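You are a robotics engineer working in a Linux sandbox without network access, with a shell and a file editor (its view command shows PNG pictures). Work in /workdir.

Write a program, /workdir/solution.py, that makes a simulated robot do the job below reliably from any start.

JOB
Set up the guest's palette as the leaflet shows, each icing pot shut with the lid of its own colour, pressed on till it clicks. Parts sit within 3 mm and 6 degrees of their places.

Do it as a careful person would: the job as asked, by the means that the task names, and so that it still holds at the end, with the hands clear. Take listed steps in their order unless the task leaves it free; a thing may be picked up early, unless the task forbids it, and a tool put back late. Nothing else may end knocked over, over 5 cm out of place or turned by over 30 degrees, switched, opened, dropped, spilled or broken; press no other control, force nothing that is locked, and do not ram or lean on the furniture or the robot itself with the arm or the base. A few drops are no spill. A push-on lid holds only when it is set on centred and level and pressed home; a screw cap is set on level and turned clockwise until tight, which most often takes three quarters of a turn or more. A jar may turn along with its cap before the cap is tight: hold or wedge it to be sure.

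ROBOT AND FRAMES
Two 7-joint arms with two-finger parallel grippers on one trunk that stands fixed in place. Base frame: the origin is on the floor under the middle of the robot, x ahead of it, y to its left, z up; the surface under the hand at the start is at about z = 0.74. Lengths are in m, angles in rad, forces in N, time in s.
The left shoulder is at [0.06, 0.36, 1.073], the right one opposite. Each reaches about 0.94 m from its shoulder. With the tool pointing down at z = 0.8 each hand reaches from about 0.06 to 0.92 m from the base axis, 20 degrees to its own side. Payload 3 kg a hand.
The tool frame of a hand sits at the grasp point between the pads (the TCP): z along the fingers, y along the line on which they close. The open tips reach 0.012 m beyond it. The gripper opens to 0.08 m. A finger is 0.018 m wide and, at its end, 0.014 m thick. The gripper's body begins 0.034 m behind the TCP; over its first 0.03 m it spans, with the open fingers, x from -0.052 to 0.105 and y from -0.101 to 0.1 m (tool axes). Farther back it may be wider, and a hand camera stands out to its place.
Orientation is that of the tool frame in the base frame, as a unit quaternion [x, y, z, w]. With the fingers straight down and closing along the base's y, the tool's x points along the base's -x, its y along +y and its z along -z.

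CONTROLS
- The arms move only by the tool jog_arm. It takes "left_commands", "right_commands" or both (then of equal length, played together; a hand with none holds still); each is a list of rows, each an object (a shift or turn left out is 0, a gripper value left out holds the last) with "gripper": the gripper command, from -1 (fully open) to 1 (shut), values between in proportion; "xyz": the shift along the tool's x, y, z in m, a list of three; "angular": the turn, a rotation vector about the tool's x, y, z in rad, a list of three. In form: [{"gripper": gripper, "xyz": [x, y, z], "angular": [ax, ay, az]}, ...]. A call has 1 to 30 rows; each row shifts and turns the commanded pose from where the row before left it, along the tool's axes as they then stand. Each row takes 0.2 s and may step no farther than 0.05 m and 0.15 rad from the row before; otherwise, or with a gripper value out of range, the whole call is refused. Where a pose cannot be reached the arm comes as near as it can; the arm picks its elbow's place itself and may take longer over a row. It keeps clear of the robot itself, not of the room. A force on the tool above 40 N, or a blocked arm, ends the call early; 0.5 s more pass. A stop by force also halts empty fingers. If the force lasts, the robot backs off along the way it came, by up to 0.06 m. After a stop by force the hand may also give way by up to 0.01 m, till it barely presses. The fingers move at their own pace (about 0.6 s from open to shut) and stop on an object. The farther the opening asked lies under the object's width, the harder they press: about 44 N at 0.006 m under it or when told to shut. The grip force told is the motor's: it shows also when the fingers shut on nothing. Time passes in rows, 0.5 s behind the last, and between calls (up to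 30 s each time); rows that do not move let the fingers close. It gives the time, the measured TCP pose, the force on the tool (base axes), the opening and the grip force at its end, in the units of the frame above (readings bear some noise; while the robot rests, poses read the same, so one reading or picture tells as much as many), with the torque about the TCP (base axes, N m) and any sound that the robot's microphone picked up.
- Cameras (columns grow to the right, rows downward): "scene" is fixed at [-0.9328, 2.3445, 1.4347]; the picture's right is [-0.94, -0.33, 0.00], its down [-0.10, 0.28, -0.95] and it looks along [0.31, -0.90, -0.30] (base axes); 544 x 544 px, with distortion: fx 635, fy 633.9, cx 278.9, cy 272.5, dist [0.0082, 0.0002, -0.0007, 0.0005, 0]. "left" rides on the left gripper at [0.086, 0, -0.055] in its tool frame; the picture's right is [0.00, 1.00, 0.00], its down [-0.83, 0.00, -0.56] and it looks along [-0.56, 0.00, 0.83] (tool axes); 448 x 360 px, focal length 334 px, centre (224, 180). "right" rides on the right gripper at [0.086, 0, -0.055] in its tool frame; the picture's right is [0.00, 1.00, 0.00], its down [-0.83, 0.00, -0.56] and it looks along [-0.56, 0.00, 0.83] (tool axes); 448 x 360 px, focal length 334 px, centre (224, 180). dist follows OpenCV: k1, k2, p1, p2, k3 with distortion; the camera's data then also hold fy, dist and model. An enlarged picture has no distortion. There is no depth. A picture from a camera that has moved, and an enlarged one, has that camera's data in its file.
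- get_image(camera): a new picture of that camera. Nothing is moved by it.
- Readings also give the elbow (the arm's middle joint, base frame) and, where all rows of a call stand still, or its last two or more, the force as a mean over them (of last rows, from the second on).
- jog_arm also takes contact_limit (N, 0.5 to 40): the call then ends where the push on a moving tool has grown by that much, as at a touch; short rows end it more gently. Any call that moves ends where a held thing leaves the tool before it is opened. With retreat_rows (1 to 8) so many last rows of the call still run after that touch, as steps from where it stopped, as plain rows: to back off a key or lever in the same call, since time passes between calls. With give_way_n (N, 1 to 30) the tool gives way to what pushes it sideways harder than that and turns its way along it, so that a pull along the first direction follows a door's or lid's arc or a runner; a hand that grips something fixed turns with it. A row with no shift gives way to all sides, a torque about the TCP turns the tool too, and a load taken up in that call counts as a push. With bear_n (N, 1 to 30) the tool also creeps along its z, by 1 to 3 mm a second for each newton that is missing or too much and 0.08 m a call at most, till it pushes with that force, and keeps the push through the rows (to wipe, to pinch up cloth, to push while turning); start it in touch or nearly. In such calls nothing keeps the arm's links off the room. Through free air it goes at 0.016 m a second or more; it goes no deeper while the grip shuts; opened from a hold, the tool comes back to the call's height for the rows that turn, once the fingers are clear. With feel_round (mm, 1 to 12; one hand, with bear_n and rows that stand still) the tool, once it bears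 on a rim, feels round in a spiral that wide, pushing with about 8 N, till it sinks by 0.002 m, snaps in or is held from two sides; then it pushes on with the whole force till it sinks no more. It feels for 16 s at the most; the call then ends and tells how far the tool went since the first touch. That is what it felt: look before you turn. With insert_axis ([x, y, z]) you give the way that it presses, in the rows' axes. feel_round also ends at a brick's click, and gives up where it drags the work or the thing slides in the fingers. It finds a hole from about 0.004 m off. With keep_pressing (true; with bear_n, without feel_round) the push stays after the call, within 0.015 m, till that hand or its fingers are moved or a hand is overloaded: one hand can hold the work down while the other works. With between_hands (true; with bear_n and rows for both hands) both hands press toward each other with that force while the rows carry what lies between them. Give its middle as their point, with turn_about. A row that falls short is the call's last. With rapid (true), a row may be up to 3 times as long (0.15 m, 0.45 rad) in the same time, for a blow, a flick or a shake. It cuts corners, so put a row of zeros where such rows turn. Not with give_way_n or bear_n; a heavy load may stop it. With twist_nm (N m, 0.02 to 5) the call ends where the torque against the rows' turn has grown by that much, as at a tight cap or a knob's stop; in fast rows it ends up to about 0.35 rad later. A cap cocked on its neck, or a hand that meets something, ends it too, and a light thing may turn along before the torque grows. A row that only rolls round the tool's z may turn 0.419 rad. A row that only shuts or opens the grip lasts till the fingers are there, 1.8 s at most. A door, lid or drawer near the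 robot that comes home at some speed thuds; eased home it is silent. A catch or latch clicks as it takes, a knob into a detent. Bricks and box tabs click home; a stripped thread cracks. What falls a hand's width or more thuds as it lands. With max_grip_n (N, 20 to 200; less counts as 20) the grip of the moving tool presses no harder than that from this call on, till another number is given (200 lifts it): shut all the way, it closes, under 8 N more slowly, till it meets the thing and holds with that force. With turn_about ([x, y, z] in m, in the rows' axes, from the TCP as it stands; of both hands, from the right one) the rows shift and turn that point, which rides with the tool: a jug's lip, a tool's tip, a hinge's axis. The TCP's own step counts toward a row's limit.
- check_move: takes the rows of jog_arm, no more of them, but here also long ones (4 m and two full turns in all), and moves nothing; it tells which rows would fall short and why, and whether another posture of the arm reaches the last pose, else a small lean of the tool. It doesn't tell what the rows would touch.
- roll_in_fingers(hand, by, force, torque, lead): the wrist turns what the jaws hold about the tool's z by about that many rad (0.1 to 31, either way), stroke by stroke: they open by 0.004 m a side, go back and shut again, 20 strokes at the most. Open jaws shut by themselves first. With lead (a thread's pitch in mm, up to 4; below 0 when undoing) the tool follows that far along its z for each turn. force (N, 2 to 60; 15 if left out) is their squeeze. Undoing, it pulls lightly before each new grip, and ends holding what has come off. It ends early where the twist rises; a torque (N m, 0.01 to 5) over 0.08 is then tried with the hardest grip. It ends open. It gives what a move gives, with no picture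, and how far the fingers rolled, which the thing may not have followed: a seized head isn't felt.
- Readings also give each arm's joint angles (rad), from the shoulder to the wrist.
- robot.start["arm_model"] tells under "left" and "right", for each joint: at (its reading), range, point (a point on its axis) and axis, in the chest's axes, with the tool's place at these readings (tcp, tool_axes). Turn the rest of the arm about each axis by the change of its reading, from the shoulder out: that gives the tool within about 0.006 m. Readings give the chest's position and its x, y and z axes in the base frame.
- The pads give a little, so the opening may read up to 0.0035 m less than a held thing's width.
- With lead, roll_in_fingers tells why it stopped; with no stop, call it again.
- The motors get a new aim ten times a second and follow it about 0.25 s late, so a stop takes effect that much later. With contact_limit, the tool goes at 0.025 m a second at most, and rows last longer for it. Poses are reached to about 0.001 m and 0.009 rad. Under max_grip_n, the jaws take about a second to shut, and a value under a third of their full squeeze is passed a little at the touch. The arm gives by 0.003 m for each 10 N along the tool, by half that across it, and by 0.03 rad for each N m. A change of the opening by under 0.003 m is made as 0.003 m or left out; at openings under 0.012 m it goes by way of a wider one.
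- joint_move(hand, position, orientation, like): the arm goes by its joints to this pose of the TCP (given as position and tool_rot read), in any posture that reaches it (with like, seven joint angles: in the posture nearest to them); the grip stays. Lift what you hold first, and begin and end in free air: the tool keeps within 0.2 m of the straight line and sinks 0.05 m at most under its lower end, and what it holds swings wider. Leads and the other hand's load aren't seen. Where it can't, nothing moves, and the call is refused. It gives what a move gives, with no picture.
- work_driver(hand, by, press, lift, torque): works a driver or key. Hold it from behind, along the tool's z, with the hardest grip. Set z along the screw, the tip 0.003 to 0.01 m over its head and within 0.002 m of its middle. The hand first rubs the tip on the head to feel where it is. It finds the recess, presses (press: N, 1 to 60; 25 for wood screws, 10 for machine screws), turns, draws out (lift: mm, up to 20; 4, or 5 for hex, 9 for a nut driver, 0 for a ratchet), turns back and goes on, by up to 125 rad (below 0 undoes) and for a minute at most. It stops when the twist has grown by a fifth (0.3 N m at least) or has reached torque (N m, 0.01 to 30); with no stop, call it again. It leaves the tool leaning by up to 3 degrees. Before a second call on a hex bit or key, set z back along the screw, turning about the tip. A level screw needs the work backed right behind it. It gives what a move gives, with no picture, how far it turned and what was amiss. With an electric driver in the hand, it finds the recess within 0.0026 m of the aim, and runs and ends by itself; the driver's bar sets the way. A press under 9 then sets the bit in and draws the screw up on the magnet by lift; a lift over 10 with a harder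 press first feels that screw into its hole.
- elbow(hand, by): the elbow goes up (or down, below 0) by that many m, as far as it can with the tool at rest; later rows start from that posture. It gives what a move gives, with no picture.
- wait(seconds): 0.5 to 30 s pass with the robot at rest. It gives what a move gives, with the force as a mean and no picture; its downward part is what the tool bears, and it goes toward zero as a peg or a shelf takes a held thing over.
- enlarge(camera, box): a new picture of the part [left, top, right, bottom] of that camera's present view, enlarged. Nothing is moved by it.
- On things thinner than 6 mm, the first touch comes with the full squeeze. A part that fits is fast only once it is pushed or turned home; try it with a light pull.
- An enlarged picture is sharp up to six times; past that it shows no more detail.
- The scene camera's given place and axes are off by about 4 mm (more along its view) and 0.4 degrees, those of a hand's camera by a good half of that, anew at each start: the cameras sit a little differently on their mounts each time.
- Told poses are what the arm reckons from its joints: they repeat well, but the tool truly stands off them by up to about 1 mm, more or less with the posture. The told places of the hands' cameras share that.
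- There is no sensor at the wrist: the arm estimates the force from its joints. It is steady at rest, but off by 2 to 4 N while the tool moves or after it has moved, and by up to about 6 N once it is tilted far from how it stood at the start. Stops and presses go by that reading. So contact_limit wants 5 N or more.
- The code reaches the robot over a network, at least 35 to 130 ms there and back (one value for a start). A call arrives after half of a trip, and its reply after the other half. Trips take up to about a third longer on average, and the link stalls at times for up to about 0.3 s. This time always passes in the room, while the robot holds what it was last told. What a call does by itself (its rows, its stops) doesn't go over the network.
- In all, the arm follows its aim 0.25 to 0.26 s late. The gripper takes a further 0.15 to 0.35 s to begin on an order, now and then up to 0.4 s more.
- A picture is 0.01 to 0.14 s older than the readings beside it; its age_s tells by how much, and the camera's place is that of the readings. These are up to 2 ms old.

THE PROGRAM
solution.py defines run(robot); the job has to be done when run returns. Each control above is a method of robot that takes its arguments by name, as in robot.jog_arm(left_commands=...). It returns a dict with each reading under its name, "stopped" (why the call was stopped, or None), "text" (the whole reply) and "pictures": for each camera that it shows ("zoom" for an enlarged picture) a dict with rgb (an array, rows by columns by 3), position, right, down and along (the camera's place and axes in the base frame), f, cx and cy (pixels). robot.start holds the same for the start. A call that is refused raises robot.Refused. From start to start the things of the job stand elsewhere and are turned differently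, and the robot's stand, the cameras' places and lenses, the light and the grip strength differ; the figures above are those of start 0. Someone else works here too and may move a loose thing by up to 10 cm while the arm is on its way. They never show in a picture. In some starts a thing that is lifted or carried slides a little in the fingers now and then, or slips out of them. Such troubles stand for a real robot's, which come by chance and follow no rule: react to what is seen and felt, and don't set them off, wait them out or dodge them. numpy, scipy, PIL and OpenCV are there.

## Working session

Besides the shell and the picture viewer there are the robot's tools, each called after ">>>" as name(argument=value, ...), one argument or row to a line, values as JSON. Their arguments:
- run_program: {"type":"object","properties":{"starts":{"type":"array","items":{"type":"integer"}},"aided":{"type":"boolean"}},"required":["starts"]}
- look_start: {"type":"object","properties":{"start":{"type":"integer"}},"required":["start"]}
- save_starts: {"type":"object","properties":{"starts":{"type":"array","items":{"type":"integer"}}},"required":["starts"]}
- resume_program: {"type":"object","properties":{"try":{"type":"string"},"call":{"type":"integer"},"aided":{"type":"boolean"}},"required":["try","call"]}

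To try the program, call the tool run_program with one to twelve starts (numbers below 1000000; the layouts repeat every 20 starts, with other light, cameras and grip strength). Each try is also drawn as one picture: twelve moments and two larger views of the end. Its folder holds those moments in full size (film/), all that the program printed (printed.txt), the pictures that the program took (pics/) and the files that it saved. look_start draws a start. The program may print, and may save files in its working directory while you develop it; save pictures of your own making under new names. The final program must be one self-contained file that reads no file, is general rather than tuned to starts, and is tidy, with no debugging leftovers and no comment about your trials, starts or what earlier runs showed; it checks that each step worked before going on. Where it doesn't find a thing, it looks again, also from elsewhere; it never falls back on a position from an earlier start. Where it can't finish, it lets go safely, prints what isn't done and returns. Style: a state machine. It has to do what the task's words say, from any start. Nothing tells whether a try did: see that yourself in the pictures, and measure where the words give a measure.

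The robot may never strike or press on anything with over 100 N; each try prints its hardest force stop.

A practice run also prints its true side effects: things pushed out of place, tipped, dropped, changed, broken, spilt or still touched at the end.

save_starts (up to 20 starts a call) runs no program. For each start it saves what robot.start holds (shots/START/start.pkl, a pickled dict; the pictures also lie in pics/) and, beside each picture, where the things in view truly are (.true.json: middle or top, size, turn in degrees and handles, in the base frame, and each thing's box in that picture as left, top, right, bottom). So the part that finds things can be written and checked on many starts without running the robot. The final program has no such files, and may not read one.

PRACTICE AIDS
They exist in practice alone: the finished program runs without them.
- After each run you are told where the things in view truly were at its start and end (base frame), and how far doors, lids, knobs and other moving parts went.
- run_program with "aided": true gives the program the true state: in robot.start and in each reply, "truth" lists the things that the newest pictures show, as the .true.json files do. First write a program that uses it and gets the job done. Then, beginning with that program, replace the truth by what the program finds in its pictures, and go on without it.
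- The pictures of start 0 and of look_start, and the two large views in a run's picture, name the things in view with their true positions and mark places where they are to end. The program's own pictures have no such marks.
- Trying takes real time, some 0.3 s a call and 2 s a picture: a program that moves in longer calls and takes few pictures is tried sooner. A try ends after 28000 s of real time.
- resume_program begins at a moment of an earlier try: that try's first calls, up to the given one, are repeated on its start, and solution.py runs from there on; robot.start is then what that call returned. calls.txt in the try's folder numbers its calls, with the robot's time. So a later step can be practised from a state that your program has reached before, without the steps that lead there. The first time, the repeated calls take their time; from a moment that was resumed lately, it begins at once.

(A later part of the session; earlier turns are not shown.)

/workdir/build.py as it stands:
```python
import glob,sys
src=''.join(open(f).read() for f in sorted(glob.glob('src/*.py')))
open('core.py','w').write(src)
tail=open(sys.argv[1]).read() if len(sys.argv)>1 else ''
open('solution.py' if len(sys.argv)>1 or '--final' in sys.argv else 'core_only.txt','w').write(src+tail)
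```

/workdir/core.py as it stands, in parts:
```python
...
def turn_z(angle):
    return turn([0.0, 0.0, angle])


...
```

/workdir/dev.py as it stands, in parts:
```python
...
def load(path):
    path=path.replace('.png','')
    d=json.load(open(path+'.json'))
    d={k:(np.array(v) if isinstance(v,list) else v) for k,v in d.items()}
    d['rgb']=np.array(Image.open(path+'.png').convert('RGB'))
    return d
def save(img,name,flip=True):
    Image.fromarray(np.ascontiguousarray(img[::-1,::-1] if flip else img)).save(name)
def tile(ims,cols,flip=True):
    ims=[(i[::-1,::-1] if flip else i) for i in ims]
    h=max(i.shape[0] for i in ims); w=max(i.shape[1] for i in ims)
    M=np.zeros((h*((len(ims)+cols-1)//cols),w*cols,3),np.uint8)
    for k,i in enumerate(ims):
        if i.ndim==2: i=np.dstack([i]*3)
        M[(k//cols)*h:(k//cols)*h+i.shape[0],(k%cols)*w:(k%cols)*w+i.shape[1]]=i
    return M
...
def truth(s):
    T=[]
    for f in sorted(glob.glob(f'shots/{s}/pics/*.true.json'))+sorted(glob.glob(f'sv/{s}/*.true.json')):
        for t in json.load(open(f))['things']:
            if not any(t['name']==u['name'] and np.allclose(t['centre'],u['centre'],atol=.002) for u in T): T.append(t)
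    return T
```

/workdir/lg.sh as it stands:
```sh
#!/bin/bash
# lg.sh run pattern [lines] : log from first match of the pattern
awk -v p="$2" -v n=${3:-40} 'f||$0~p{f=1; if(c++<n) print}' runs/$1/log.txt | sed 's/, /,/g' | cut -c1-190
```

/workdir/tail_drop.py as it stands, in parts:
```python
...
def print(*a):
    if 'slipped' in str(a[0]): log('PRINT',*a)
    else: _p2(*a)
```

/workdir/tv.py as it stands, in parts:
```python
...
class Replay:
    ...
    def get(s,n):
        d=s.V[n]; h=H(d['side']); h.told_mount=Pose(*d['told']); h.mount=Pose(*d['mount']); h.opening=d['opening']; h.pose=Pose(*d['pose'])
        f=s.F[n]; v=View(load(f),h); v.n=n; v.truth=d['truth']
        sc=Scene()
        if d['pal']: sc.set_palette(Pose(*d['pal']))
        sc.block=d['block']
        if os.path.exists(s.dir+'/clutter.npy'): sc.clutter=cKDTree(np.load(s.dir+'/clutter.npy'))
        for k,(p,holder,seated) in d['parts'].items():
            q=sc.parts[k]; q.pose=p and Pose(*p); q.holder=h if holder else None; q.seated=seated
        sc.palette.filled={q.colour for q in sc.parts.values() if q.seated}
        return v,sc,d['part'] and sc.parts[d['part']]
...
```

>>> run_program(
  starts=[30,31,32,33,34,35,36,37,38,39,40,41],
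  aided=true,
)

```text
start 30: the program ran to its end; ended at 645 s after 469 calls; force stops 0; side effects: none; picture: runs/021_start30/film.png
truly, at the start (base frame, m): welled palette middle [0.47, 0.005, 0.757], turned -90.0 degrees; icing pot middle [0.494, 0.221, 0.757], turned 109.0 degrees; icing pot middle [0.297, 0.092, 0.757], turned 150.0 degrees; icing pot middle [0.334, 0.202, 0.757], turned -80.0 degrees; icing pot middle [0.423, 0.286, 0.757], turned 7.0 degrees; icing pot middle [0.736, 0.259, 0.757], turned 136.0 degrees; icing pot middle [0.399, 0.205, 0.757], turned -171.0 degrees; sprinkle shaker middle [0.579, 0.199, 0.77], turned 122.0 degrees; sprinkle shaker middle [0.673, 0.286, 0.77], turned -179.0 degrees; round brush middle [0.559, -0.205, 0.813], turned -92.0 degrees; flat brush middle [0.557, -0.257, 0.806], turned -92.0 degrees; pot lid middle [0.332, -0.218, 0.745], turned 160.0 degrees; pot lid middle [0.596, -0.331, 0.745], turned -137.0 degrees; pot lid middle [0.317, -0.3, 0.745], turned 136.0 degrees; brush block middle [0.558, -0.231, 0.756], turned -92.0 degrees; leaflet middle [0.731, -0.005, 0.873], turned -94.0 degrees
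truly, at the end (base frame, m): welled palette middle [0.472, 0.006, 0.757], turned -90.0 degrees; icing pot middle [0.553, -0.021, 0.76], turned 109.0 degrees; icing pot middle [0.53, -0.08, 0.76], turned 156.0 degrees; icing pot middle [0.481, -0.114, 0.76], turned -79.0 degrees; icing pot middle [0.424, -0.092, 0.76], turned 0.0 degrees; icing pot middle [0.39, 0.026, 0.76], turned -171.0 degrees; sprinkle shaker middle [0.49, -0.034, 0.773], turned 121.0 degrees; sprinkle shaker middle [0.443, -0.008, 0.773], turned -157.0 degrees; round brush middle [0.41, 0.084, 0.812], turned -92.0 degrees; flat brush middle [0.439, 0.123, 0.806], turned -90.0 degrees; pot lid middle [0.553, -0.021, 0.775], turned 121.0 degrees; pot lid middle [0.53, -0.08, 0.775], turned 160.0 degrees; pot lid middle [0.481, -0.114, 0.775], turned -32.0 degrees; pot lid middle [0.424, -0.092, 0.775], turned 98.0 degrees; pot lid middle [0.395, -0.037, 0.775], turned 46.0 degrees; pot lid middle [0.39, 0.026, 0.775], turned -5.0 degrees
The pink pot has slipped out of the fingers.
The fingers didn't get round the yellow lid.
The palette is set up.

start 31: the program ran to its end; ended at 640 s after 459 calls; force stops 0; side effects: none; picture: runs/021_start31/film.png
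truly, at the start (base frame, m): welled palette middle [0.47, -0.095, 0.757], turned -90.0 degrees; icing pot middle [0.317, -0.008, 0.757], turned -85.0 degrees; icing pot middle [0.303, -0.071, 0.757], turned 131.0 degrees; icing pot middle [0.356, 0.111, 0.757], turned -160.0 degrees; icing pot middle [0.582, 0.168, 0.757], turned -127.0 degrees; icing pot middle [0.628, 0.047, 0.757], turned 86.0 degrees; icing pot middle [0.288, 0.082, 0.757], turned -113.0 degrees; sprinkle shaker middle [0.662, -0.122, 0.77], turned -42.0 degrees; sprinkle shaker middle [0.724, 0.095, 0.77], turned -142.0 degrees; round brush middle [0.64, -0.313, 0.813], turned -111.0 degrees; flat brush middle [0.621, -0.362, 0.806], turned -111.0 degrees; pot lid middle [0.292, -0.435, 0.745], turned -180.0 degrees; pot lid middle [0.503, -0.388, 0.745], turned -118.0 degrees; pot lid middle [0.382, -0.423, 0.745], turned 132.0 degrees; pot lid middle [0.454, -0.309, 0.745], turned -155.0 degrees; pot lid middle [0.354, -0.294, 0.745], turned 21.0 degrees
truly, at the end (base frame, m): welled palette middle [0.472, -0.094, 0.757], turned -90.0 degrees; icing pot middle [0.39, -0.074, 0.76], turned -113.0 degrees; sprinkle shaker middle [0.489, -0.134, 0.773], turned -72.0 degrees; sprinkle shaker middle [0.442, -0.108, 0.773], turned -120.0 degrees; round brush middle [0.41, -0.016, 0.812], turned -102.0 degrees; flat brush middle [0.44, 0.022, 0.806], turned -90.0 degrees; pot lid middle [0.53, -0.18, 0.775], turned -119.0 degrees; pot lid middle [0.479, -0.215, 0.775], turned 131.0 degrees; pot lid middle [0.423, -0.192, 0.775], turned 137.0 degrees; pot lid middle [0.394, -0.137, 0.775], turned 51.0 degrees; pot lid middle [0.39, -0.074, 0.775], turned 37.0 degrees; roof biscuit middle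 [0.325, -0.561, 0.744], turned -88.0 degrees; roof biscuit middle [0.412, -0.559, 0.744], turned -92.0 degrees; wall biscuit middle [0.487, -0.56, 0.778], turned -90.0 degrees; wall biscuit middle [0.529, -0.56, 0.778], turned -90.0 degrees; gable biscuit middle [0.571, -0.56, 0.807], turned -90.0 degrees
The red brush is no longer seen in its place.
The palette is set up.

start 32: the program ran to its end; ended at 606 s after 444 calls; force stops 0; side effects: none; picture: runs/021_start32/film.png
truly, at the start (base frame, m): welled palette middle [0.488, 0.008, 0.757], turned -87.0 degrees; icing pot middle [0.316, 0.224, 0.757], turned 5.0 degrees; icing pot middle [0.303, 0.023, 0.757], turned 114.0 degrees; icing pot middle [0.576, 0.212, 0.757], turned 72.0 degrees; icing pot middle [0.315, 0.12, 0.757], turned -72.0 degrees; icing pot middle [0.503, 0.237, 0.757], turned 32.0 degrees; icing pot middle [0.427, 0.271, 0.757], turned 148.0 degrees; sprinkle shaker middle [0.357, 0.299, 0.77], turned 75.0 degrees; sprinkle shaker middle [0.576, 0.28, 0.77], turned -10.0 degrees; round brush middle [0.567, -0.211, 0.813], turned -104.0 degrees; flat brush middle [0.554, -0.262, 0.806], turned -104.0 degrees; pot lid middle [0.354, -0.274, 0.745], turned 83.0 degrees; pot lid middle [0.353, -0.341, 0.745], turned -87.0 degrees; pot lid middle [0.428, -0.211, 0.745], turned 94.0 degrees; pot lid middle [0.439, -0.348, 0.745], turned -98.0 degrees; pot lid middle [0.282, -0.257, 0.745], turned 174.0 degrees
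truly, at the end (base frame, m): welled palette middle [0.49, 0.009, 0.757], turned -88.0 degrees; icing pot middle [0.572, -0.014, 0.76], turned 0.0 degrees; icing pot middle [0.552, -0.074, 0.76], turned 109.0 degrees; icing pot middle [0.503, -0.111, 0.76], turned 69.0 degrees; icing pot middle [0.446, -0.091, 0.76], turned -71.0 degrees; icing pot middle [0.414, -0.037, 0.76], turned 35.0 degrees; sprinkle shaker middle [0.509, -0.03, 0.773], turned 70.0 degrees; sprinkle shaker middle [0.461, -0.006, 0.773], turned 0.0 degrees; round brush middle [0.424, 0.084, 0.812], turned -101.0 degrees; flat brush middle [0.452, 0.125, 0.806], turned -87.0 degrees; pot lid middle [0.572, -0.014, 0.775], turned 85.0 degrees; pot lid middle [0.552, -0.074, 0.775], turned -93.0 degrees; pot lid middle [0.503, -0.111, 0.775], turned 73.0 degrees; pot lid middle [0.446, -0.091, 0.775], turned 55.0 degrees; pot lid middle [0.414, -0.037, 0.775], turned -12.0 degrees; pot lid middle [0.407, 0.026, 0.775], turned -161.0 degrees
The palette is set up.

start 33: the program ran to its end; ended at 568 s after 414 calls; force stops 0; side effects: none; picture: runs/021_start33/film.png
truly, at the start (base frame, m): welled palette middle [0.47, -0.095, 0.757], turned -90.0 degrees; icing pot middle [0.375, 0.132, 0.757], turned -82.0 degrees; icing pot middle [0.685, 0.179, 0.757], turned 42.0 degrees; icing pot middle [0.538, 0.102, 0.757], turned -84.0 degrees; icing pot middle [0.298, 0.094, 0.757], turned -62.0 degrees; icing pot middle [0.657, -0.084, 0.757], turned 89.0 degrees; icing pot middle [0.272, -0.115, 0.757], turned 143.0 degrees; sprinkle shaker middle [0.658, 0.062, 0.77], turned 109.0 degrees; sprinkle shaker middle [0.477, 0.135, 0.77], turned -128.0 degrees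; round brush middle [0.616, -0.298, 0.813], turned -101.0 degrees; flat brush middle [0.607, -0.35, 0.806], turned -101.0 degrees; pot lid middle [0.31, -0.298, 0.745], turned -56.0 degrees; pot lid middle [0.31, -0.21, 0.745], turned -115.0 degrees; pot lid middle [0.3, -0.382, 0.745], turned -111.0 degrees; pot lid middle [0.504, -0.378, 0.745], turned 114.0 degrees; pot lid middle [0.386, -0.291, 0.745], turned 13.0 degrees
truly, at the end (base frame, m): welled palette middle [0.475, -0.098, 0.757], turned -90.0 degrees; icing pot middle [0.555, -0.125, 0.76], turned -82.0 degrees; icing pot middle [0.533, -0.184, 0.76], turned 6.0 degrees; icing pot middle [0.482, -0.218, 0.76], turned -77.0 degrees; icing pot middle [0.426, -0.195, 0.76], turned -63.0 degrees; sprinkle shaker middle [0.492, -0.138, 0.773], turned 79.0 degrees; sprinkle shaker middle [0.445, -0.112, 0.773], turned -174.0 degrees; round brush middle [0.412, -0.02, 0.812], turned -94.0 degrees; flat brush middle [0.442, 0.02, 0.806], turned -90.0 degrees; pot lid middle [0.555, -0.125, 0.775], turned -56.0 degrees; pot lid middle [0.533, -0.184, 0.775], turned -107.0 degrees; pot lid middle [0.482, -0.218, 0.775], turned -104.0 degrees; pot lid middle [0.426, -0.195, 0.775], turned 91.0 degrees; pot lid middle [0.397, -0.14, 0.775], turned 43.0 degrees; pot lid middle [0.393, -0.077, 0.775], turned 69.0 degrees; roof biscuit middle [0.325, -0.561, 0.744], turned -88.0 degrees
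The palette is set up.

start 34: the program ran to its end; ended at 666 s after 486 calls; force stops 0; side effects: none; picture: runs/021_start34/film.png
truly, at the start (base frame, m): welled palette middle [0.52, 0.005, 0.757], turned -90.0 degrees; icing pot middle [0.453, 0.276, 0.757], turned -127.0 degrees; icing pot middle [0.347, 0.159, 0.757], turned 174.0 degrees; icing pot middle [0.433, 0.208, 0.757], turned -179.0 degrees; icing pot middle [0.373, 0.27, 0.757], turned 1.0 degrees; icing pot middle [0.652, 0.286, 0.757], turned 171.0 degrees; icing pot middle [0.594, 0.196, 0.757], turned -81.0 degrees; sprinkle shaker middle [0.592, 0.27, 0.77], turned 166.0 degrees; sprinkle shaker middle [0.517, 0.269, 0.77], turned -96.0 degrees; round brush middle [0.611, -0.195, 0.813], turned -88.0 degrees; flat brush middle [0.612, -0.247, 0.806], turned -88.0 degrees; pot lid middle [0.371, -0.19, 0.745], turned -99.0 degrees; pot lid middle [0.427, -0.326, 0.745], turned 20.0 degrees; pot lid middle [0.356, -0.074, 0.745], turned -116.0 degrees; pot lid middle [0.719, -0.275, 0.745], turned -88.0 degrees; pot lid middle [0.341, 0.048, 0.745], turned -113.0 degrees
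truly, at the end (base frame, m): welled palette middle [0.521, 0.004, 0.757], turned -90.0 degrees; sprinkle shaker middle [0.539, -0.036, 0.773], turned 166.0 degrees; sprinkle shaker middle [0.492, -0.01, 0.773], turned -88.0 degrees; round brush middle [0.459, 0.081, 0.812], turned -88.0 degrees; flat brush middle [0.489, 0.12, 0.806], turned -89.0 degrees; pot lid middle [0.602, -0.023, 0.775], turned -99.0 degrees; pot lid middle [0.58, -0.082, 0.775], turned 28.0 degrees; pot lid middle [0.53, -0.117, 0.775], turned -147.0 degrees; pot lid middle [0.473, -0.094, 0.775], turned -118.0 degrees; pot lid middle [0.444, -0.04, 0.775], turned -75.0 degrees; pot lid middle [0.439, 0.024, 0.775], turned -87.0 degrees; roof biscuit middle [0.375, -0.461, 0.744], turned -88.0 degrees; roof biscuit middle [0.462, -0.459, 0.744], turned -92.0 degrees; wall biscuit middle [0.537, -0.46, 0.778], turned -90.0 degrees; grooved board middle [0.51, -0.715, 0.747], turned -90.0 degrees
The blue brush is no longer seen in its place.
The palette is set up.

start 35: the program ran to its end; ended at 660 s after 491 calls; force stops 0; side effects: none; picture: runs/021_start35/film.png
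truly, at the start (base frame, m): welled palette middle [0.52, 0.005, 0.757], turned -90.0 degrees; icing pot middle [0.379, 0.199, 0.757], turned -70.0 degrees; icing pot middle [0.349, 0.088, 0.757], turned -97.0 degrees; icing pot middle [0.677, 0.121, 0.757], turned 147.0 degrees; icing pot middle [0.399, 0.284, 0.757], turned -104.0 degrees; icing pot middle [0.495, 0.244, 0.757], turned 157.0 degrees; icing pot middle [0.582, 0.275, 0.757], turned 79.0 degrees; sprinkle shaker middle [0.58, 0.215, 0.77], turned -9.0 degrees; sprinkle shaker middle [0.662, 0.204, 0.77], turned -166.0 degrees; round brush middle [0.637, -0.192, 0.813], turned -83.0 degrees; flat brush middle [0.643, -0.244, 0.806], turned -83.0 degrees; pot lid middle [0.509, -0.281, 0.745], turned -149.0 degrees; pot lid middle [0.73, -0.219, 0.745], turned -112.0 degrees; pot lid middle [0.365, -0.01, 0.745], turned 100.0 degrees; gable biscuit middle [0.621, -0.46, 0.807], turned -90.0 degrees; gable biscuit middle [0.663, -0.46, 0.807], turned -90.0 degrees
truly, at the end (base frame, m): welled palette middle [0.524, 0.005, 0.757], turned -90.0 degrees; icing pot middle [0.604, -0.021, 0.76], turned -68.0 degrees; icing pot middle [0.582, -0.081, 0.76], turned -107.0 degrees; icing pot middle [0.532, -0.116, 0.76], turned 122.0 degrees; icing pot middle [0.476, -0.093, 0.76], turned -104.0 degrees; icing pot middle [0.442, 0.025, 0.76], turned 80.0 degrees; sprinkle shaker middle [0.542, -0.034, 0.773], turned -9.0 degrees; sprinkle shaker middle [0.495, -0.009, 0.773], turned -151.0 degrees; round brush middle [0.46, 0.083, 0.812], turned -82.0 degrees; flat brush middle [0.49, 0.122, 0.806], turned 91.0 degrees; pot lid middle [0.604, -0.021, 0.775], turned 110.0 degrees; pot lid middle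 [0.582, -0.081, 0.775], turned -152.0 degrees; pot lid middle [0.532, -0.116, 0.775], turned -145.0 degrees; pot lid middle [0.476, -0.093, 0.775], turned 70.0 degrees; pot lid middle [0.446, -0.039, 0.775], turned 46.0 degrees; pot lid middle [0.442, 0.025, 0.775], turned 179.0 degrees
The green pot has slipped out of the fingers.
The red brush is no longer where it was.
The red brush is no longer where it was.
The palette is set up.

start 36: the program ran to its end; ended at 598 s after 438 calls; force stops 0; side effects: none; picture: runs/021_start36/film.png
truly, at the start (base frame, m): welled palette middle [0.641, -0.007, 0.757], turned -91.0 degrees; icing pot middle [0.597, 0.287, 0.757], turned -155.0 degrees; icing pot middle [0.487, 0.23, 0.757], turned 29.0 degrees; icing pot middle [0.665, 0.218, 0.757], turned 27.0 degrees; icing pot middle [0.431, 0.071, 0.757], turned -142.0 degrees; icing pot middle [0.789, 0.217, 0.757], turned -53.0 degrees; icing pot middle [0.892, 0.206, 0.757], turned -133.0 degrees; sprinkle shaker middle [0.459, 0.169, 0.77], turned -77.0 degrees; sprinkle shaker middle [0.575, 0.202, 0.77], turned 65.0 degrees; round brush middle [0.71, -0.215, 0.813], turned -91.0 degrees; flat brush middle [0.708, -0.267, 0.806], turned -91.0 degrees; pot lid middle [0.467, -0.254, 0.745], turned -41.0 degrees; pot lid middle [0.586, -0.222, 0.745], turned -95.0 degrees; pot lid middle [0.708, -0.342, 0.745], turned -26.0 degrees; pot lid middle [0.628, -0.344, 0.745], turned 75.0 degrees; pot lid middle [0.445, -0.112, 0.745], turned -154.0 degrees
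truly, at the end (base frame, m): welled palette middle [0.643, -0.006, 0.757], turned -91.0 degrees; icing pot middle [0.723, -0.033, 0.76], turned -155.0 degrees; icing pot middle [0.7, -0.092, 0.76], turned 29.0 degrees; icing pot middle [0.649, -0.126, 0.76], turned 30.0 degrees; icing pot middle [0.593, -0.103, 0.76], turned -136.0 degrees; icing pot middle [0.565, -0.048, 0.76], turned -54.0 degrees; icing pot middle [0.56, 0.015, 0.76], turned -119.0 degrees; sprinkle shaker middle [0.66, -0.046, 0.773], turned -78.0 degrees; sprinkle shaker middle [0.613, -0.019, 0.773], turned 78.0 degrees; round brush middle [0.581, 0.072, 0.812], turned -93.0 degrees; flat brush middle [0.611, 0.112, 0.806], turned -90.0 degrees; pot lid middle [0.723, -0.033, 0.775], turned -42.0 degrees; pot lid middle [0.7, -0.092, 0.775], turned -97.0 degrees; pot lid middle [0.649, -0.126, 0.775], turned 43.0 degrees; pot lid middle [0.593, -0.103, 0.775], turned 134.0 degrees; pot lid middle [0.565, -0.048, 0.775], turned -110.0 degrees
The palette is set up.

start 37: the program ran to its end; ended at 1132 s after 690 calls; force stops 5, the hardest at 40 N; side effects: none; picture: runs/021_start37/film.png
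truly, at the start (base frame, m): welled palette middle [0.52, 0.055, 0.757], turned -90.0 degrees; icing pot middle [0.354, 0.164, 0.757], turned -139.0 degrees; icing pot middle [0.672, 0.082, 0.757], turned 7.0 degrees; icing pot middle [0.513, 0.257, 0.757], turned 77.0 degrees; icing pot middle [0.436, 0.269, 0.757], turned 94.0 degrees; icing pot middle [0.345, 0.076, 0.757], turned -23.0 degrees; icing pot middle [0.447, 0.342, 0.757], turned 94.0 degrees; sprinkle shaker middle [0.623, 0.318, 0.77], turned -63.0 degrees; sprinkle shaker middle [0.717, 0.319, 0.77], turned -89.0 degrees; round brush middle [0.63, -0.138, 0.813], turned -90.0 degrees; flat brush middle [0.63, -0.19, 0.806], turned -90.0 degrees; pot lid middle [0.539, -0.165, 0.745], turned 21.0 degrees; pot lid middle [0.36, 0.006, 0.745], turned -93.0 degrees; pot lid middle [0.671, -0.296, 0.745], turned -66.0 degrees; pot lid middle [0.575, -0.277, 0.745], turned -130.0 degrees; pot lid middle [0.382, -0.158, 0.745], turned 56.0 degrees
truly, at the end (base frame, m): welled palette middle [0.522, 0.056, 0.757], turned -90.0 degrees; icing pot middle [0.602, 0.03, 0.76], turned -138.0 degrees; icing pot middle [0.581, -0.03, 0.76], turned 8.0 degrees; icing pot middle [0.531, -0.065, 0.76], turned 77.0 degrees; icing pot middle [0.475, -0.042, 0.76], turned 94.0 degrees; icing pot middle [0.445, 0.013, 0.76], turned 0.0 degrees; icing pot middle [0.44, 0.076, 0.76], turned 94.0 degrees; sprinkle shaker middle [0.623, 0.318, 0.77], turned -63.0 degrees; sprinkle shaker middle [0.717, 0.319, 0.77], turned -89.0 degrees; pot lid middle [0.539, -0.165, 0.745], turned 21.0 degrees; pot lid middle [0.36, 0.006, 0.745], turned -93.0 degrees; pot lid middle [0.671, -0.296, 0.745], turned -66.0 degrees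; pot lid middle [0.475, -0.042, 0.775], turned -55.0 degrees; pot lid middle [0.445, 0.013, 0.775], turned 64.0 degrees; pot lid middle [0.44, 0.076, 0.775], turned -172.0 degrees; roof biscuit middle [0.375, -0.411, 0.744], turned -88.0 degrees
The fingers didn't get round the purple lid.
The fingers didn't get round the green lid.
The fingers didn't get round the green lid.
The fingers didn't get round the green lid.
The fingers didn't get round the green lid.
The fingers didn't get round the green lid.
The fingers didn't get round the green lid.
The fingers didn't get round the green lid.
The fingers didn't get round the green lid.
The fingers didn't get round the green lid.
The fingers didn't get round the green lid.
The fingers didn't get round the green lid.
The fingers didn't get round the green lid.
The fingers didn't get round the green lid.
The fingers didn't get round the green lid.
The fingers didn't get round the green lid.
The fingers didn't get round the green lid.
Too many tries at PLAN for the green lid.
Not done: green lid, pink lid, yellow lid, white shaker, black shaker, red brush, blue brush.

start 38: the program ran to its end; ended at 625 s after 477 calls; force stops 0; side effects: none; picture: runs/021_start38/film.png
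truly, at the start (base frame, m): welled palette middle [0.47, -0.094, 0.757], turned -90.0 degrees; icing pot middle [0.273, 0.144, 0.757], turned -118.0 degrees; icing pot middle [0.412, 0.106, 0.757], turned 78.0 degrees; icing pot middle [0.444, 0.19, 0.757], turned -65.0 degrees; icing pot middle [0.313, -0.009, 0.757], turned -89.0 degrees; icing pot middle [0.628, -0.113, 0.757], turned 153.0 degrees; icing pot middle [0.575, 0.112, 0.757], turned 153.0 degrees; sprinkle shaker middle [0.577, 0.218, 0.77], turned 118.0 degrees; sprinkle shaker middle [0.652, 0.157, 0.77], turned -172.0 degrees; round brush middle [0.575, -0.322, 0.813], turned -109.0 degrees; flat brush middle [0.558, -0.372, 0.806], turned -109.0 degrees; pot lid middle [0.446, -0.32, 0.745], turned 97.0 degrees; pot lid middle [0.359, -0.305, 0.745], turned 68.0 degrees; pot lid middle [0.299, -0.205, 0.745], turned -106.0 degrees; gable biscuit middle [0.571, -0.56, 0.807], turned -90.0 degrees; gable biscuit middle [0.613, -0.56, 0.807], turned -90.0 degrees
truly, at the end (base frame, m): welled palette middle [0.47, -0.094, 0.757], turned -89.0 degrees; icing pot middle [0.387, -0.075, 0.76], turned 154.0 degrees; sprinkle shaker middle [0.488, -0.134, 0.773], turned 118.0 degrees; sprinkle shaker middle [0.44, -0.109, 0.773], turned -157.0 degrees; round brush middle [0.407, -0.017, 0.812], turned -101.0 degrees; flat brush middle [0.436, 0.022, 0.806], turned -88.0 degrees; pot lid middle [0.551, -0.12, 0.775], turned 82.0 degrees; pot lid middle [0.387, -0.075, 0.775], turned -91.0 degrees; roof biscuit middle [0.325, -0.561, 0.744], turned -88.0 degrees; roof biscuit middle [0.412, -0.559, 0.744], turned -92.0 degrees; wall biscuit middle [0.487, -0.56, 0.778], turned -90.0 degrees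; wall biscuit middle [0.529, -0.56, 0.778], turned -90.0 degrees; gable biscuit middle [0.571, -0.56, 0.807], turned -90.0 degrees; wall rack middle [0.55, -0.56, 0.748], turned -90.0 degrees
The red brush is no longer seen in its place.
The blue brush is no longer seen in its place.
The palette is set up.

start 39: the program ran to its end; ended at 683 s after 515 calls; force stops 0; side effects: none; picture: runs/021_start39/film.png
truly, at the start (base frame, m): welled palette middle [0.62, 0.055, 0.757], turned -90.0 degrees; icing pot middle [0.603, 0.332, 0.757], turned 110.0 degrees; icing pot middle [0.446, 0.067, 0.757], turned 26.0 degrees; icing pot middle [0.769, 0.284, 0.757], turned 144.0 degrees; icing pot middle [0.439, 0.368, 0.757], turned -167.0 degrees; icing pot middle [0.788, 0.1, 0.757], turned -122.0 degrees; icing pot middle [0.453, 0.173, 0.757], turned 49.0 degrees; sprinkle shaker middle [0.465, 0.251, 0.77], turned -60.0 degrees; sprinkle shaker middle [0.687, 0.285, 0.77], turned -152.0 degrees; round brush middle [0.723, -0.2, 0.813], turned -84.0 degrees; flat brush middle [0.729, -0.252, 0.806], turned -84.0 degrees; pot lid middle [0.452, -0.296, 0.745], turned -3.0 degrees; pot lid middle [0.848, -0.229, 0.745], turned 116.0 degrees; pot lid middle [0.484, -0.155, 0.745], turned 124.0 degrees; pot lid middle [0.547, -0.257, 0.745], turned 113.0 degrees; pot lid middle [0.568, -0.172, 0.745], turned 40.0 degrees
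truly, at the end (base frame, m): welled palette middle [0.623, 0.055, 0.757], turned -90.0 degrees; icing pot middle [0.703, 0.029, 0.76], turned 123.0 degrees; icing pot middle [0.682, -0.031, 0.76], turned 42.0 degrees; icing pot middle [0.633, -0.066, 0.76], turned 149.0 degrees; icing pot middle [0.576, -0.043, 0.76], turned -174.0 degrees; sprinkle shaker middle [0.641, 0.015, 0.773], turned -59.0 degrees; sprinkle shaker middle [0.593, 0.041, 0.773], turned -144.0 degrees; round brush middle [0.561, 0.132, 0.812], turned -83.0 degrees; flat brush middle [0.59, 0.171, 0.806], turned 91.0 degrees; pot lid middle [0.703, 0.029, 0.775], turned 1.0 degrees; pot lid middle [0.682, -0.031, 0.775], turned 116.0 degrees; pot lid middle [0.633, -0.066, 0.775], turned 117.0 degrees; pot lid middle [0.576, -0.043, 0.775], turned 88.0 degrees; pot lid middle [0.547, 0.011, 0.775], turned 40.0 degrees; roof biscuit middle [0.475, -0.411, 0.744], turned -88.0 degrees
The yellow pot has slipped out of the fingers.
The red brush is no longer where it was.
The red brush is no longer where it was.
The palette is set up.

start 40: the program ran to its end; ended at 626 s after 465 calls; force stops 0; side effects: none; picture: runs/021_start40/film.png
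truly, at the start (base frame, m): welled palette middle [0.52, -0.045, 0.757], turned -90.0 degrees; icing pot middle [0.436, 0.236, 0.757], turned -123.0 degrees; icing pot middle [0.355, 0.088, 0.757], turned 142.0 degrees; icing pot middle [0.595, 0.231, 0.757], turned 158.0 degrees; icing pot middle [0.345, 0.249, 0.757], turned -151.0 degrees; icing pot middle [0.738, 0.234, 0.757], turned -167.0 degrees; icing pot middle [0.489, 0.148, 0.757], turned -167.0 degrees; sprinkle shaker middle [0.613, 0.162, 0.77], turned -140.0 degrees; sprinkle shaker middle [0.684, 0.153, 0.77], turned 131.0 degrees; round brush middle [0.615, -0.291, 0.813], turned -69.0 degrees; flat brush middle [0.633, -0.339, 0.806], turned -69.0 degrees; pot lid middle [0.353, 0.014, 0.745], turned 175.0 degrees; pot lid middle [0.52, -0.319, 0.745], turned -86.0 degrees; pot lid middle [0.463, -0.237, 0.745], turned 91.0 degrees; pot lid middle [0.397, -0.254, 0.745], turned -8.0 degrees; pot lid middle [0.341, -0.387, 0.745], turned -65.0 degrees
truly, at the end (base frame, m): welled palette middle [0.521, -0.045, 0.757], turned -90.0 degrees; icing pot middle [0.601, -0.071, 0.76], turned -123.0 degrees; icing pot middle [0.579, -0.131, 0.76], turned 126.0 degrees; icing pot middle [0.529, -0.166, 0.76], turned 150.0 degrees; icing pot middle [0.472, -0.141, 0.76], turned 171.0 degrees; sprinkle shaker middle [0.538, -0.084, 0.773], turned -140.0 degrees; sprinkle shaker middle [0.491, -0.058, 0.773], turned 146.0 degrees; round brush middle [0.458, 0.033, 0.812], turned -61.0 degrees; pot lid middle [0.601, -0.071, 0.775], turned -177.0 degrees; pot lid middle [0.579, -0.131, 0.775], turned -86.0 degrees; pot lid middle [0.529, -0.166, 0.775], turned 68.0 degrees; pot lid middle [0.472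, -0.141, 0.775], turned -45.0 degrees; pot lid middle [0.443, -0.087, 0.775], turned 10.0 degrees; pot lid middle [0.438, -0.024, 0.775], turned -68.0 degrees; roof biscuit middle [0.375, -0.511, 0.744], turned -88.0 degrees; roof biscuit middle [0.462, -0.509, 0.744], turned -92.0 degrees
The red brush is no longer where it was.
The red brush is no longer where it was.
The palette is set up.

start 41: the program ran to its end; ended at 613 s after 441 calls; force stops 0; side effects: none; picture: runs/021_start41/film.png
truly, at the start (base frame, m): welled palette middle [0.52, 0.055, 0.757], turned -90.0 degrees; icing pot middle [0.413, 0.268, 0.757], turned 172.0 degrees; icing pot middle [0.729, 0.317, 0.757], turned -165.0 degrees; icing pot middle [0.61, 0.279, 0.757], turned 105.0 degrees; icing pot middle [0.336, 0.334, 0.757], turned 22.0 degrees; icing pot middle [0.525, 0.263, 0.757], turned 96.0 degrees; icing pot middle [0.351, 0.247, 0.757], turned 171.0 degrees; sprinkle shaker middle [0.629, 0.347, 0.77], turned -71.0 degrees; sprinkle shaker middle [0.475, 0.346, 0.77], turned -72.0 degrees; round brush middle [0.593, -0.144, 0.813], turned -95.0 degrees; flat brush middle [0.589, -0.196, 0.806], turned -95.0 degrees; pot lid middle [0.354, 0.014, 0.745], turned 49.0 degrees; pot lid middle [0.425, -0.145, 0.745], turned 80.0 degrees; pot lid middle [0.504, -0.255, 0.745], turned 64.0 degrees; pot lid middle [0.594, -0.292, 0.745], turned -43.0 degrees; brush block middle [0.591, -0.17, 0.756], turned -95.0 degrees
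truly, at the end (base frame, m): welled palette middle [0.522, 0.054, 0.757], turned -90.0 degrees; icing pot middle [0.603, 0.027, 0.76], turned 149.0 degrees; icing pot middle [0.44, 0.074, 0.76], turned 172.0 degrees; sprinkle shaker middle [0.54, 0.014, 0.773], turned -71.0 degrees; sprinkle shaker middle [0.492, 0.04, 0.773], turned -71.0 degrees; round brush middle [0.459, 0.131, 0.812], turned -94.0 degrees; flat brush middle [0.489, 0.17, 0.806], turned -89.0 degrees; pot lid middle [0.603, 0.027, 0.775], turned 111.0 degrees; pot lid middle [0.531, -0.067, 0.775], turned 57.0 degrees; pot lid middle [0.475, -0.044, 0.775], turned 140.0 degrees; pot lid middle [0.445, 0.01, 0.775], turned 94.0 degrees; pot lid middle [0.44, 0.074, 0.775], turned 72.0 degrees; roof biscuit middle [0.375, -0.411, 0.744], turned -88.0 degrees; grooved board middle [0.51, -0.665, 0.747], turned -90.0 degrees; roof biscuit middle [0.462, -0.409, 0.744], turned -92.0 degrees
The red brush is no longer where it was.
The palette is set up.
```

```bash
cd /workdir && ./lg.sh 021_start37 "plan purple lid" 75; grep -n "didn't get round" -B8 runs/021_start30/log.txt | cut -c1-220
```

```text
[247 304s 766r] plan purple lid right
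  plan right cost 0.55 tilt 0 yaw 7 -23 lean 0 0 at [575.0,-277.0,740.0] aside False grip [0.0,0.0,14.3] open 0.013
[248 304s 768r] approach purple lid right
  seen err [0.4,1.3,0.5] tilt 0.0/0
[250 309s 776r] grasp purple lid right
  STOP 253 jog_arm {'contact_limit': 7} stopped in row 1 (right hand): the force on the tool changed by as much as was asked; the commanded pose now lies on the row's line,as far along as th
PRINT The fingers didn't get round the purple lid.
[254 313s 782r] search purple lid right
  pal#258 True seatmove [2.0,2.2] sup 0.87/86 err [2.7,2.9,0.0] tilt 0.0/0 
  found [575.2,-276.2,740.0] err [0.2,0.8,0.5] tilt 0.0/0
[272 341s 812r] next_part purple lid right
[272 341s 812r] plan purple lid right
  plan right cost 3.55 tilt 0 yaw 45 120 lean 0 0 at [575.2,-276.2,740.0] aside False grip [0.0,0.0,14.3] open 0.013
[273 341s 814r] approach purple lid right
  seen err [-0.0,2.1,0.5] tilt 0.0/0
[275 349s 818r] grasp purple lid right
  hold#280 by [-0.9,0.3,0.0] w 0.0454 f 43.0 err [-0.1,0.9,-0.5] tilt 0.3/0
[281 354s 824r] carry purple lid right
[282 361s 831r] aim purple lid right
  load#283 kept by [0.0,0.0,0.0] 0.0deg kin err [-0.2,1.8,-0.1] tilt 0.3/0 err [-0.2,1.8,-0.1] tilt 0.3/0
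  pal#283 True seatmove [-1.9,-1.3] sup 0.80/117 err [-0.2,2.0,0.0] tilt 0.0/0 miss [2.8,2.0,49.1]
[285 365s 838r] press purple lid right
  HEARD 295 snap
  left -0.2 F [-6.6,-4.5,22.3] w 0.0454
  prof RELEASE 10.9:0 8.5:-0 7.5:-1 6.1:-1 4.7:-0 2.9:0 1.6:2 1.4:7 1.2:14 0.9:19 -0.2:22
[295 372s 850r] release purple lid right
[297 376s 854r] verify purple lid right
  pal#298 True seatmove [1.0,0.4] sup 0.68/151 err [-0.0,1.3,0.0] tilt 0.0/0 
PRINT The purple lid is in place.
[298 376s 855r] next_part purple lid right
[298 376s 855r] plan green lid right
  plan right cost 0.25 tilt 0 yaw 53 15 lean 0 0 at [672.0,-293.7,740.0] aside False grip [0.0,0.0,14.3] open 0.013
[299 376s 855r] approach green lid right
  seen err [0.5,2.5,0.5] tilt 0.0/0
[301 381s 859r] grasp green lid right
  STOP 304 jog_arm {'contact_limit': 7} stopped in row 1 (right hand): the force on the tool changed by as much as was asked; the commanded pose now lies on the row's line,as far along as th
PRINT The fingers didn't get round the green lid.
[305 385s 864r] search green lid right
  pal#309 True seatmove [-1.3,4.4] sup 0.44/101 err [0.6,5.8,0.0] tilt 0.0/0 
  found [671.9,-294.1,740.0] err [0.9,1.9,0.5] tilt 0.0/0
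[323 419s 900r] next_part green lid right
[323 419s 900r] plan green lid right
  plan right cost 3.26 tilt 0 yaw 53 14 lean 0 0 at [671.9,-294.1,740.0] aside False grip [0.0,0.0,14.3] open 0.013
[324 419s 902r] approach green lid right
  seen err [0.9,2.5,0.5] tilt 0.0/0
[326 427s 906r] grasp green lid right
  STOP 329 jog_arm {'contact_limit': 7} stopped in row 1 (right hand): the force on the tool changed by as much as was asked; the commanded pose now lies on the row's line,as far along as th
PRINT The fingers didn't get round the green lid.
[330 430s 911r] search green lid right
  pal#334 False seatmove [0.0,0.0] sup 0.47/97 err [0.6,5.8,0.0] tilt 0.0/0 
  found [672.0,-294.1,740.0] err [1.0,1.9,0.5] tilt 0.0/0
[348 467s 959r] next_part green lid right
[348 467s 959r] plan green lid right
  plan right cost 6.26 tilt 0 yaw 53 14 lean 0 0 at [672.0,-294.1,740.0] aside False grip [0.0,0.0,14.3] open 0.013
[349 467s 962r] approach green lid right
  seen err [0.5,2.7,0.5] tilt 0.0/0
[351 474s 969r] grasp green lid right
  STOP 354 jog_arm {'contact_limit': 7} stopped in row 1 (right hand): the force on the tool changed by as much as was asked; the commanded pose now lies on the row's line,as far along as th
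PRINT The fingers didn't get round the green lid.
[355 478s 977r] search green lid right
  pal#359 False seatmove [0.0,0.0] sup 0.51/98 err [0.6,5.8,0.0] tilt 0.0/0 
  found [671.3,-294.4,740.0] err [0.3,1.6,0.5] tilt 0.0/0
[373 515s 1036r] next_part green lid right
[373 515s 1036r] plan green lid right
  plan right cost 9.26 tilt 0 yaw 53 14 lean 0 0 at [671.3,-294.4,740.0] aside False grip [0.0,0.0,14.3] open 0.013
[374 515s 1038r] approach green lid right
  seen err [0.3,1.7,0.5] tilt 0.0/0
[376 522s 1044r] grasp green lid right
  STOP 379 jog_arm {'contact_limit': 7} stopped in row 1 (right hand): the force on the tool changed by as much as was asked; the commanded pose now lies on the row's line,as far along as th
PRINT The fingers didn't get round the green lid.
[380 526s 1050r] search green lid right
  pal#384 False seatmove [0.0,0.0] sup 0.39/96 err [0.6,5.8,0.0] tilt 0.0/0 
  found [672.0,-294.3,740.0] err [1.0,1.7,0.5] tilt 0.0/0
[398 561s 1098r] next_part green lid right
[398 561s 1098r] plan green lid right
216-  pal#326 True seatmove [0.1, -0.1] sup 0.79/125 err [0.2, -0.3, 0.0] tilt 0.0/0 
217-PRINT The pink lid is in place.
218-[326 427s 924r] next_part pink lid right
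219-[326 427s 924r] plan yellow lid right
220-  plan right cost 0.17 tilt 0 yaw 30 37 lean 0 0 at [306.8, -2.9, 740.0] aside False grip [0.0, 0.0, 14.3] open 0.013
221-[327 427s 926r] approach yellow lid right
222-  seen err [0.6, 0.9, 0.5] tilt 0.0/0
223-[329 430s 931r] grasp yellow lid right
224:PRINT The fingers didn't get round the yellow lid.
```

```bash
cd /workdir && grep -n "STOP\|  plan\|mounts" runs/021_start37/log.txt | cut -c1-60,200-420 | sed -n 1,70p | grep -v "^.*plan left" | tail -45; sed -n '/^ *30[0-6]\b/p' runs/021_start37/calls.txt | cut -c1-400; grep "^30[0-5] " runs/021_start37/joints.txt; grep "^3[23][0-9] " runs/021_start30/joints.txt; sed -n 223,232p runs/021_start30/log.txt | cut -c1-200
```

```text
3:  mounts [([86.5, 0.1, -54.2], [84.9, 0.9, -53.9], [-1.8, 
108:  plan right cost 0.68 tilt 0 yaw 45 53 lean 0 0 at [384
127:  plan right cost 0.06 tilt 0 yaw 68 75 lean 0 0 at [381
165:  plan right cost 0.55 tilt 0 yaw 7 -23 lean 0 0 at [575
169:  STOP 253 jog_arm {'contact_limit': 7} stopped in row 1ol got [[-0.7, -1.6, 1.1]]
176:  plan right cost 3.55 tilt 0 yaw 45 120 lean 0 0 at [57
195:  plan right cost 0.25 tilt 0 yaw 53 15 lean 0 0 at [672
199:  STOP 304 jog_arm {'contact_limit': 7} stopped in row 1ol got [[-0.6, -2.5, 4.9]]
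206:  plan right cost 3.26 tilt 0 yaw 53 14 lean 0 0 at [671
210:  STOP 329 jog_arm {'contact_limit': 7} stopped in row 1ol got [[-1.1, -2.1, 3.9]]
217:  plan right cost 6.26 tilt 0 yaw 53 14 lean 0 0 at [672
221:  STOP 354 jog_arm {'contact_limit': 7} stopped in row 1ol got [[1.2, -2.6, 2.3]]
228:  plan right cost 9.26 tilt 0 yaw 53 14 lean 0 0 at [671
232:  STOP 379 jog_arm {'contact_limit': 7} stopped in row 1ol got [[0.5, -2.2, 3.3]]
239:  plan right cost 12.26 tilt 0 yaw 53 14 lean 0 0 at [67
243:  STOP 404 jog_arm {'contact_limit': 7} stopped in row 1ol got [[1.1, -1.4, 3.8]]
250:  plan right cost 15.26 tilt 0 yaw 53 14 lean 0 0 at [67
254:  STOP 427 jog_arm {} stopped in row 3 (right hand): the 0.1]]
261:  plan right cost 18.26 tilt 0 yaw 53 14 lean 0 0 at [67
265:  STOP 450 jog_arm {} stopped in row 3 (right hand): the, 0.2]]
272:  plan right cost 21.26 tilt 0 yaw 53 14 lean 0 0 at [67
276:  STOP 475 jog_arm {'contact_limit': 7} stopped in row 1ol got [[1.3, -0.4, 5.9]]
283:  plan right cost 24.26 tilt 0 yaw 53 14 lean 0 0 at [67
287:  STOP 498 jog_arm {} stopped in row 3 (right hand): the 1.6]]
294:  plan right cost 27.26 tilt 0 yaw 53 14 lean 0 0 at [67
298:  STOP 523 jog_arm {'contact_limit': 7} stopped in row 1ol got [[0.1, -2.0, 2.7]]
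305:  plan right cost 30.26 tilt 0 yaw 53 14 lean 0 0 at [67
309:  STOP 548 jog_arm {'contact_limit': 7} stopped in row 1ol got [[0.4, -0.4, 2.9]]
316:  plan right cost 33.26 tilt 0 yaw 53 14 lean 0 0 at [67
320:  STOP 573 jog_arm {'contact_limit': 7} stopped in row 1ol got [[0.8, -1.4, 2.5]]
327:  plan right cost 36.26 tilt 0 yaw 53 14 lean 0 0 at [67
331:  STOP 596 jog_arm {} stopped in row 3 (right hand): the2.1]]
338:  plan right cost 39.26 tilt 0 yaw 53 14 lean 0 0 at [67
342:  STOP 619 jog_arm {} stopped in row 3 (right hand): the 0.7]]
349:  plan right cost 42.26 tilt 0 yaw 53 14 lean 0 0 at [67
353:  STOP 644 jog_arm {'contact_limit': 7} stopped in row 1ol got [[-0.6, -2.4, 3.7]]
360:  plan right cost 45.26 tilt 0 yaw 53 14 lean 0 0 at [67
364:  STOP 669 jog_arm {'contact_limit': 7} stopped in row 1ol got [[-0.7, -0.5, 3.7]]
300 380.8 s jog_arm
301 380.8 s get_image
302 382.1 s jog_arm
303 382.1 s get_image
304 383.2 s jog_arm
305 384.6 s jog_arm
306 386.6 s jog_arm
300 jog_arm right [0.6727, -0.2949, 0.8157] [0.117, 0.579, -0.01, 1.958, 0.014, 0.6, -0.82]
302 jog_arm right [0.6728, -0.2951, 0.7817] [0.154, 0.663, -0.044, 1.915, -0.023, 0.59, -0.773]
304 jog_arm right [0.6737, -0.2954, 0.7815] [0.192, 0.67, -0.08, 1.902, -0.012, 0.611, -0.771]
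305 jog_arm right [0.673, -0.2956, 0.84] [0.18, 0.541, -0.072, 1.941, -0.01, 0.689, -0.784]
320 jog_arm right [0.5309, -0.0796, 0.7848] [-0.073, 0.616, 0.559, 2.169, -0.648, 0.522, 0.194]
321 jog_arm right [0.531, -0.0795, 0.7847] [-0.072, 0.614, 0.557, 2.171, -0.651, 0.518, 0.195]
322 jog_arm right [0.5314, -0.0796, 0.7846] [-0.07, 0.616, 0.555, 2.169, -0.651, 0.517, 0.197]
323 jog_arm right [0.5311, -0.0792, 0.7836] [-0.068, 0.62, 0.553, 2.166, -0.651, 0.518, 0.195]
324 jog_arm right [0.5316, -0.0792, 0.7833] [-0.068, 0.62, 0.553, 2.166, -0.648, 0.522, 0.194]
325 jog_arm right [0.5298, -0.0805, 0.845] [-0.162, 0.473, 0.674, 2.213, -0.511, 0.609, 0.103]
328 jog_arm right [0.3038, -0.0025, 0.8158] [0.173, 0.305, 0.695, 2.587, -0.565, 0.367, 0.853]
330 jog_arm right [0.3071, -0.0019, 0.7725] [0.323, 0.442, 0.501, 2.527, -0.761, 0.298, 0.993]
332 jog_arm right [0.3066, -0.0023, 0.7546] [0.384, 0.49, 0.429, 2.501, -0.826, 0.274, 1.049]
333 jog_arm right [0.3071, -0.0018, 0.8146] [0.194, 0.311, 0.674, 2.578, -0.562, 0.37, 0.846]
334 jog_arm right [0.3063, -0.0021, 1.0814] [0.113, -0.501, 0.777, 2.4, 0.375, 1.14, 0.134]
335 joint_move right [0.1875, -0.0081, 1.0802] [1.182, -0.508, -0.017, 2.541, 0.138, 1.175, 1.054]
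336 jog_arm right [0.1878, -0.0082, 1.0782] [1.18, -0.504, -0.016, 2.546, 0.138, 1.168, 1.051]
338 jog_arm right [0.1877, -0.0083, 1.0803] [1.178, -0.508, -0.016, 2.543, 0.138, 1.175, 1.052]
339 joint_move right [0.3271, -0.1196, 1.0804] [0.817, -0.543, -0.023, 2.564, -0.143, 1.211, -0.901]
[329 430s 931r] grasp yellow lid right
PRINT The fingers didn't get round the yellow lid.
[333 434s 936r] search yellow lid right
  pal#337 True seatmove [1.0, 0.5] sup 0.73/323 err [1.1, 0.0, 0.0] tilt 0.0/0 
  found [306.4, -2.8, 740.0] err [0.4, 0.2, 0.5] tilt 0.0/0
[351 465s 982r] next_part yellow lid right
[351 465s 982r] plan yellow lid right
  plan left cost 1.43 tilt 0 yaw -30 30 lean 0 0 at [306.4, -2.8, 740.0] aside False grip [0.0, 0.0, 14.3] open 0.013
[354 472s 990r] approach yellow lid left
  seen err [2.0, 0.7, 0.5] tilt 0.0/0
```

```bash
cd /workdir && cat > t_cl.py <<'E'
from tv import *
import sys
ims=[]
for d in sorted(sum((glob.glob(f'runs/{a}*/clutter.npy') for a in sys.argv[1:]),[])):
    d=d[:-12]; P=np.load(d+'/clutter.npy'); s=int(d.split('start')[1])
    S=pickle.load(open(d+'/scene.pkl','rb')); pal=S['pal'][0]
    im=np.full((330,330,3),255,np.uint8); k=550
    px=lambda p:(int((p[1]-pal[1]+0.8)*k),int((p[0]-pal[0]+0.26)*k))
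    for p in P[np.argsort(P[:,2])]:
        h=np.clip((p[2]-.74)/.15,0,1); u,v=px(p); cv2.rectangle(im,(u-2,v-2),(u+2,v+2),(int(255*h),int(200*(1-h)),int(255*(1-h))),-1)
    T=truth(s%20)
    for t in T:
        if t['name'] in('icing pot','sprinkle shaker'): continue
        c=np.array(t['centre']); R=turn_z(np.radians(t['yaw'])); q=[px(c+R@(np.array(t['size'])/2*[a,b,0])) for a,b in((1,1),(1,-1),(-1,-1),(-1,1))]
        cv2.polylines(im,[np.array(q)],True,(0,0,0),1)
    cv2.putText(im,str(s),(5,20),0,.6,(0,0,0),2); cv2.rectangle(im,(0,0),(329,329),(128,128,128),1); ims.append(im)
save(tile(ims,4,False),'v/a.png',False)
print({t['name']:t['size'] for t in T})
E
python t_cl.py 021
```

```text
{'welled palette': [0.303, 0.226, 0.034], 'icing pot': [0.04, 0.04, 0.034], 'sprinkle shaker': [0.031, 0.031, 0.06], 'round brush': [0.012, 0.012, 0.138], 'flat brush': [0.02, 0.015, 0.125], 'pot lid': [0.046, 0.046, 0.011]}
```

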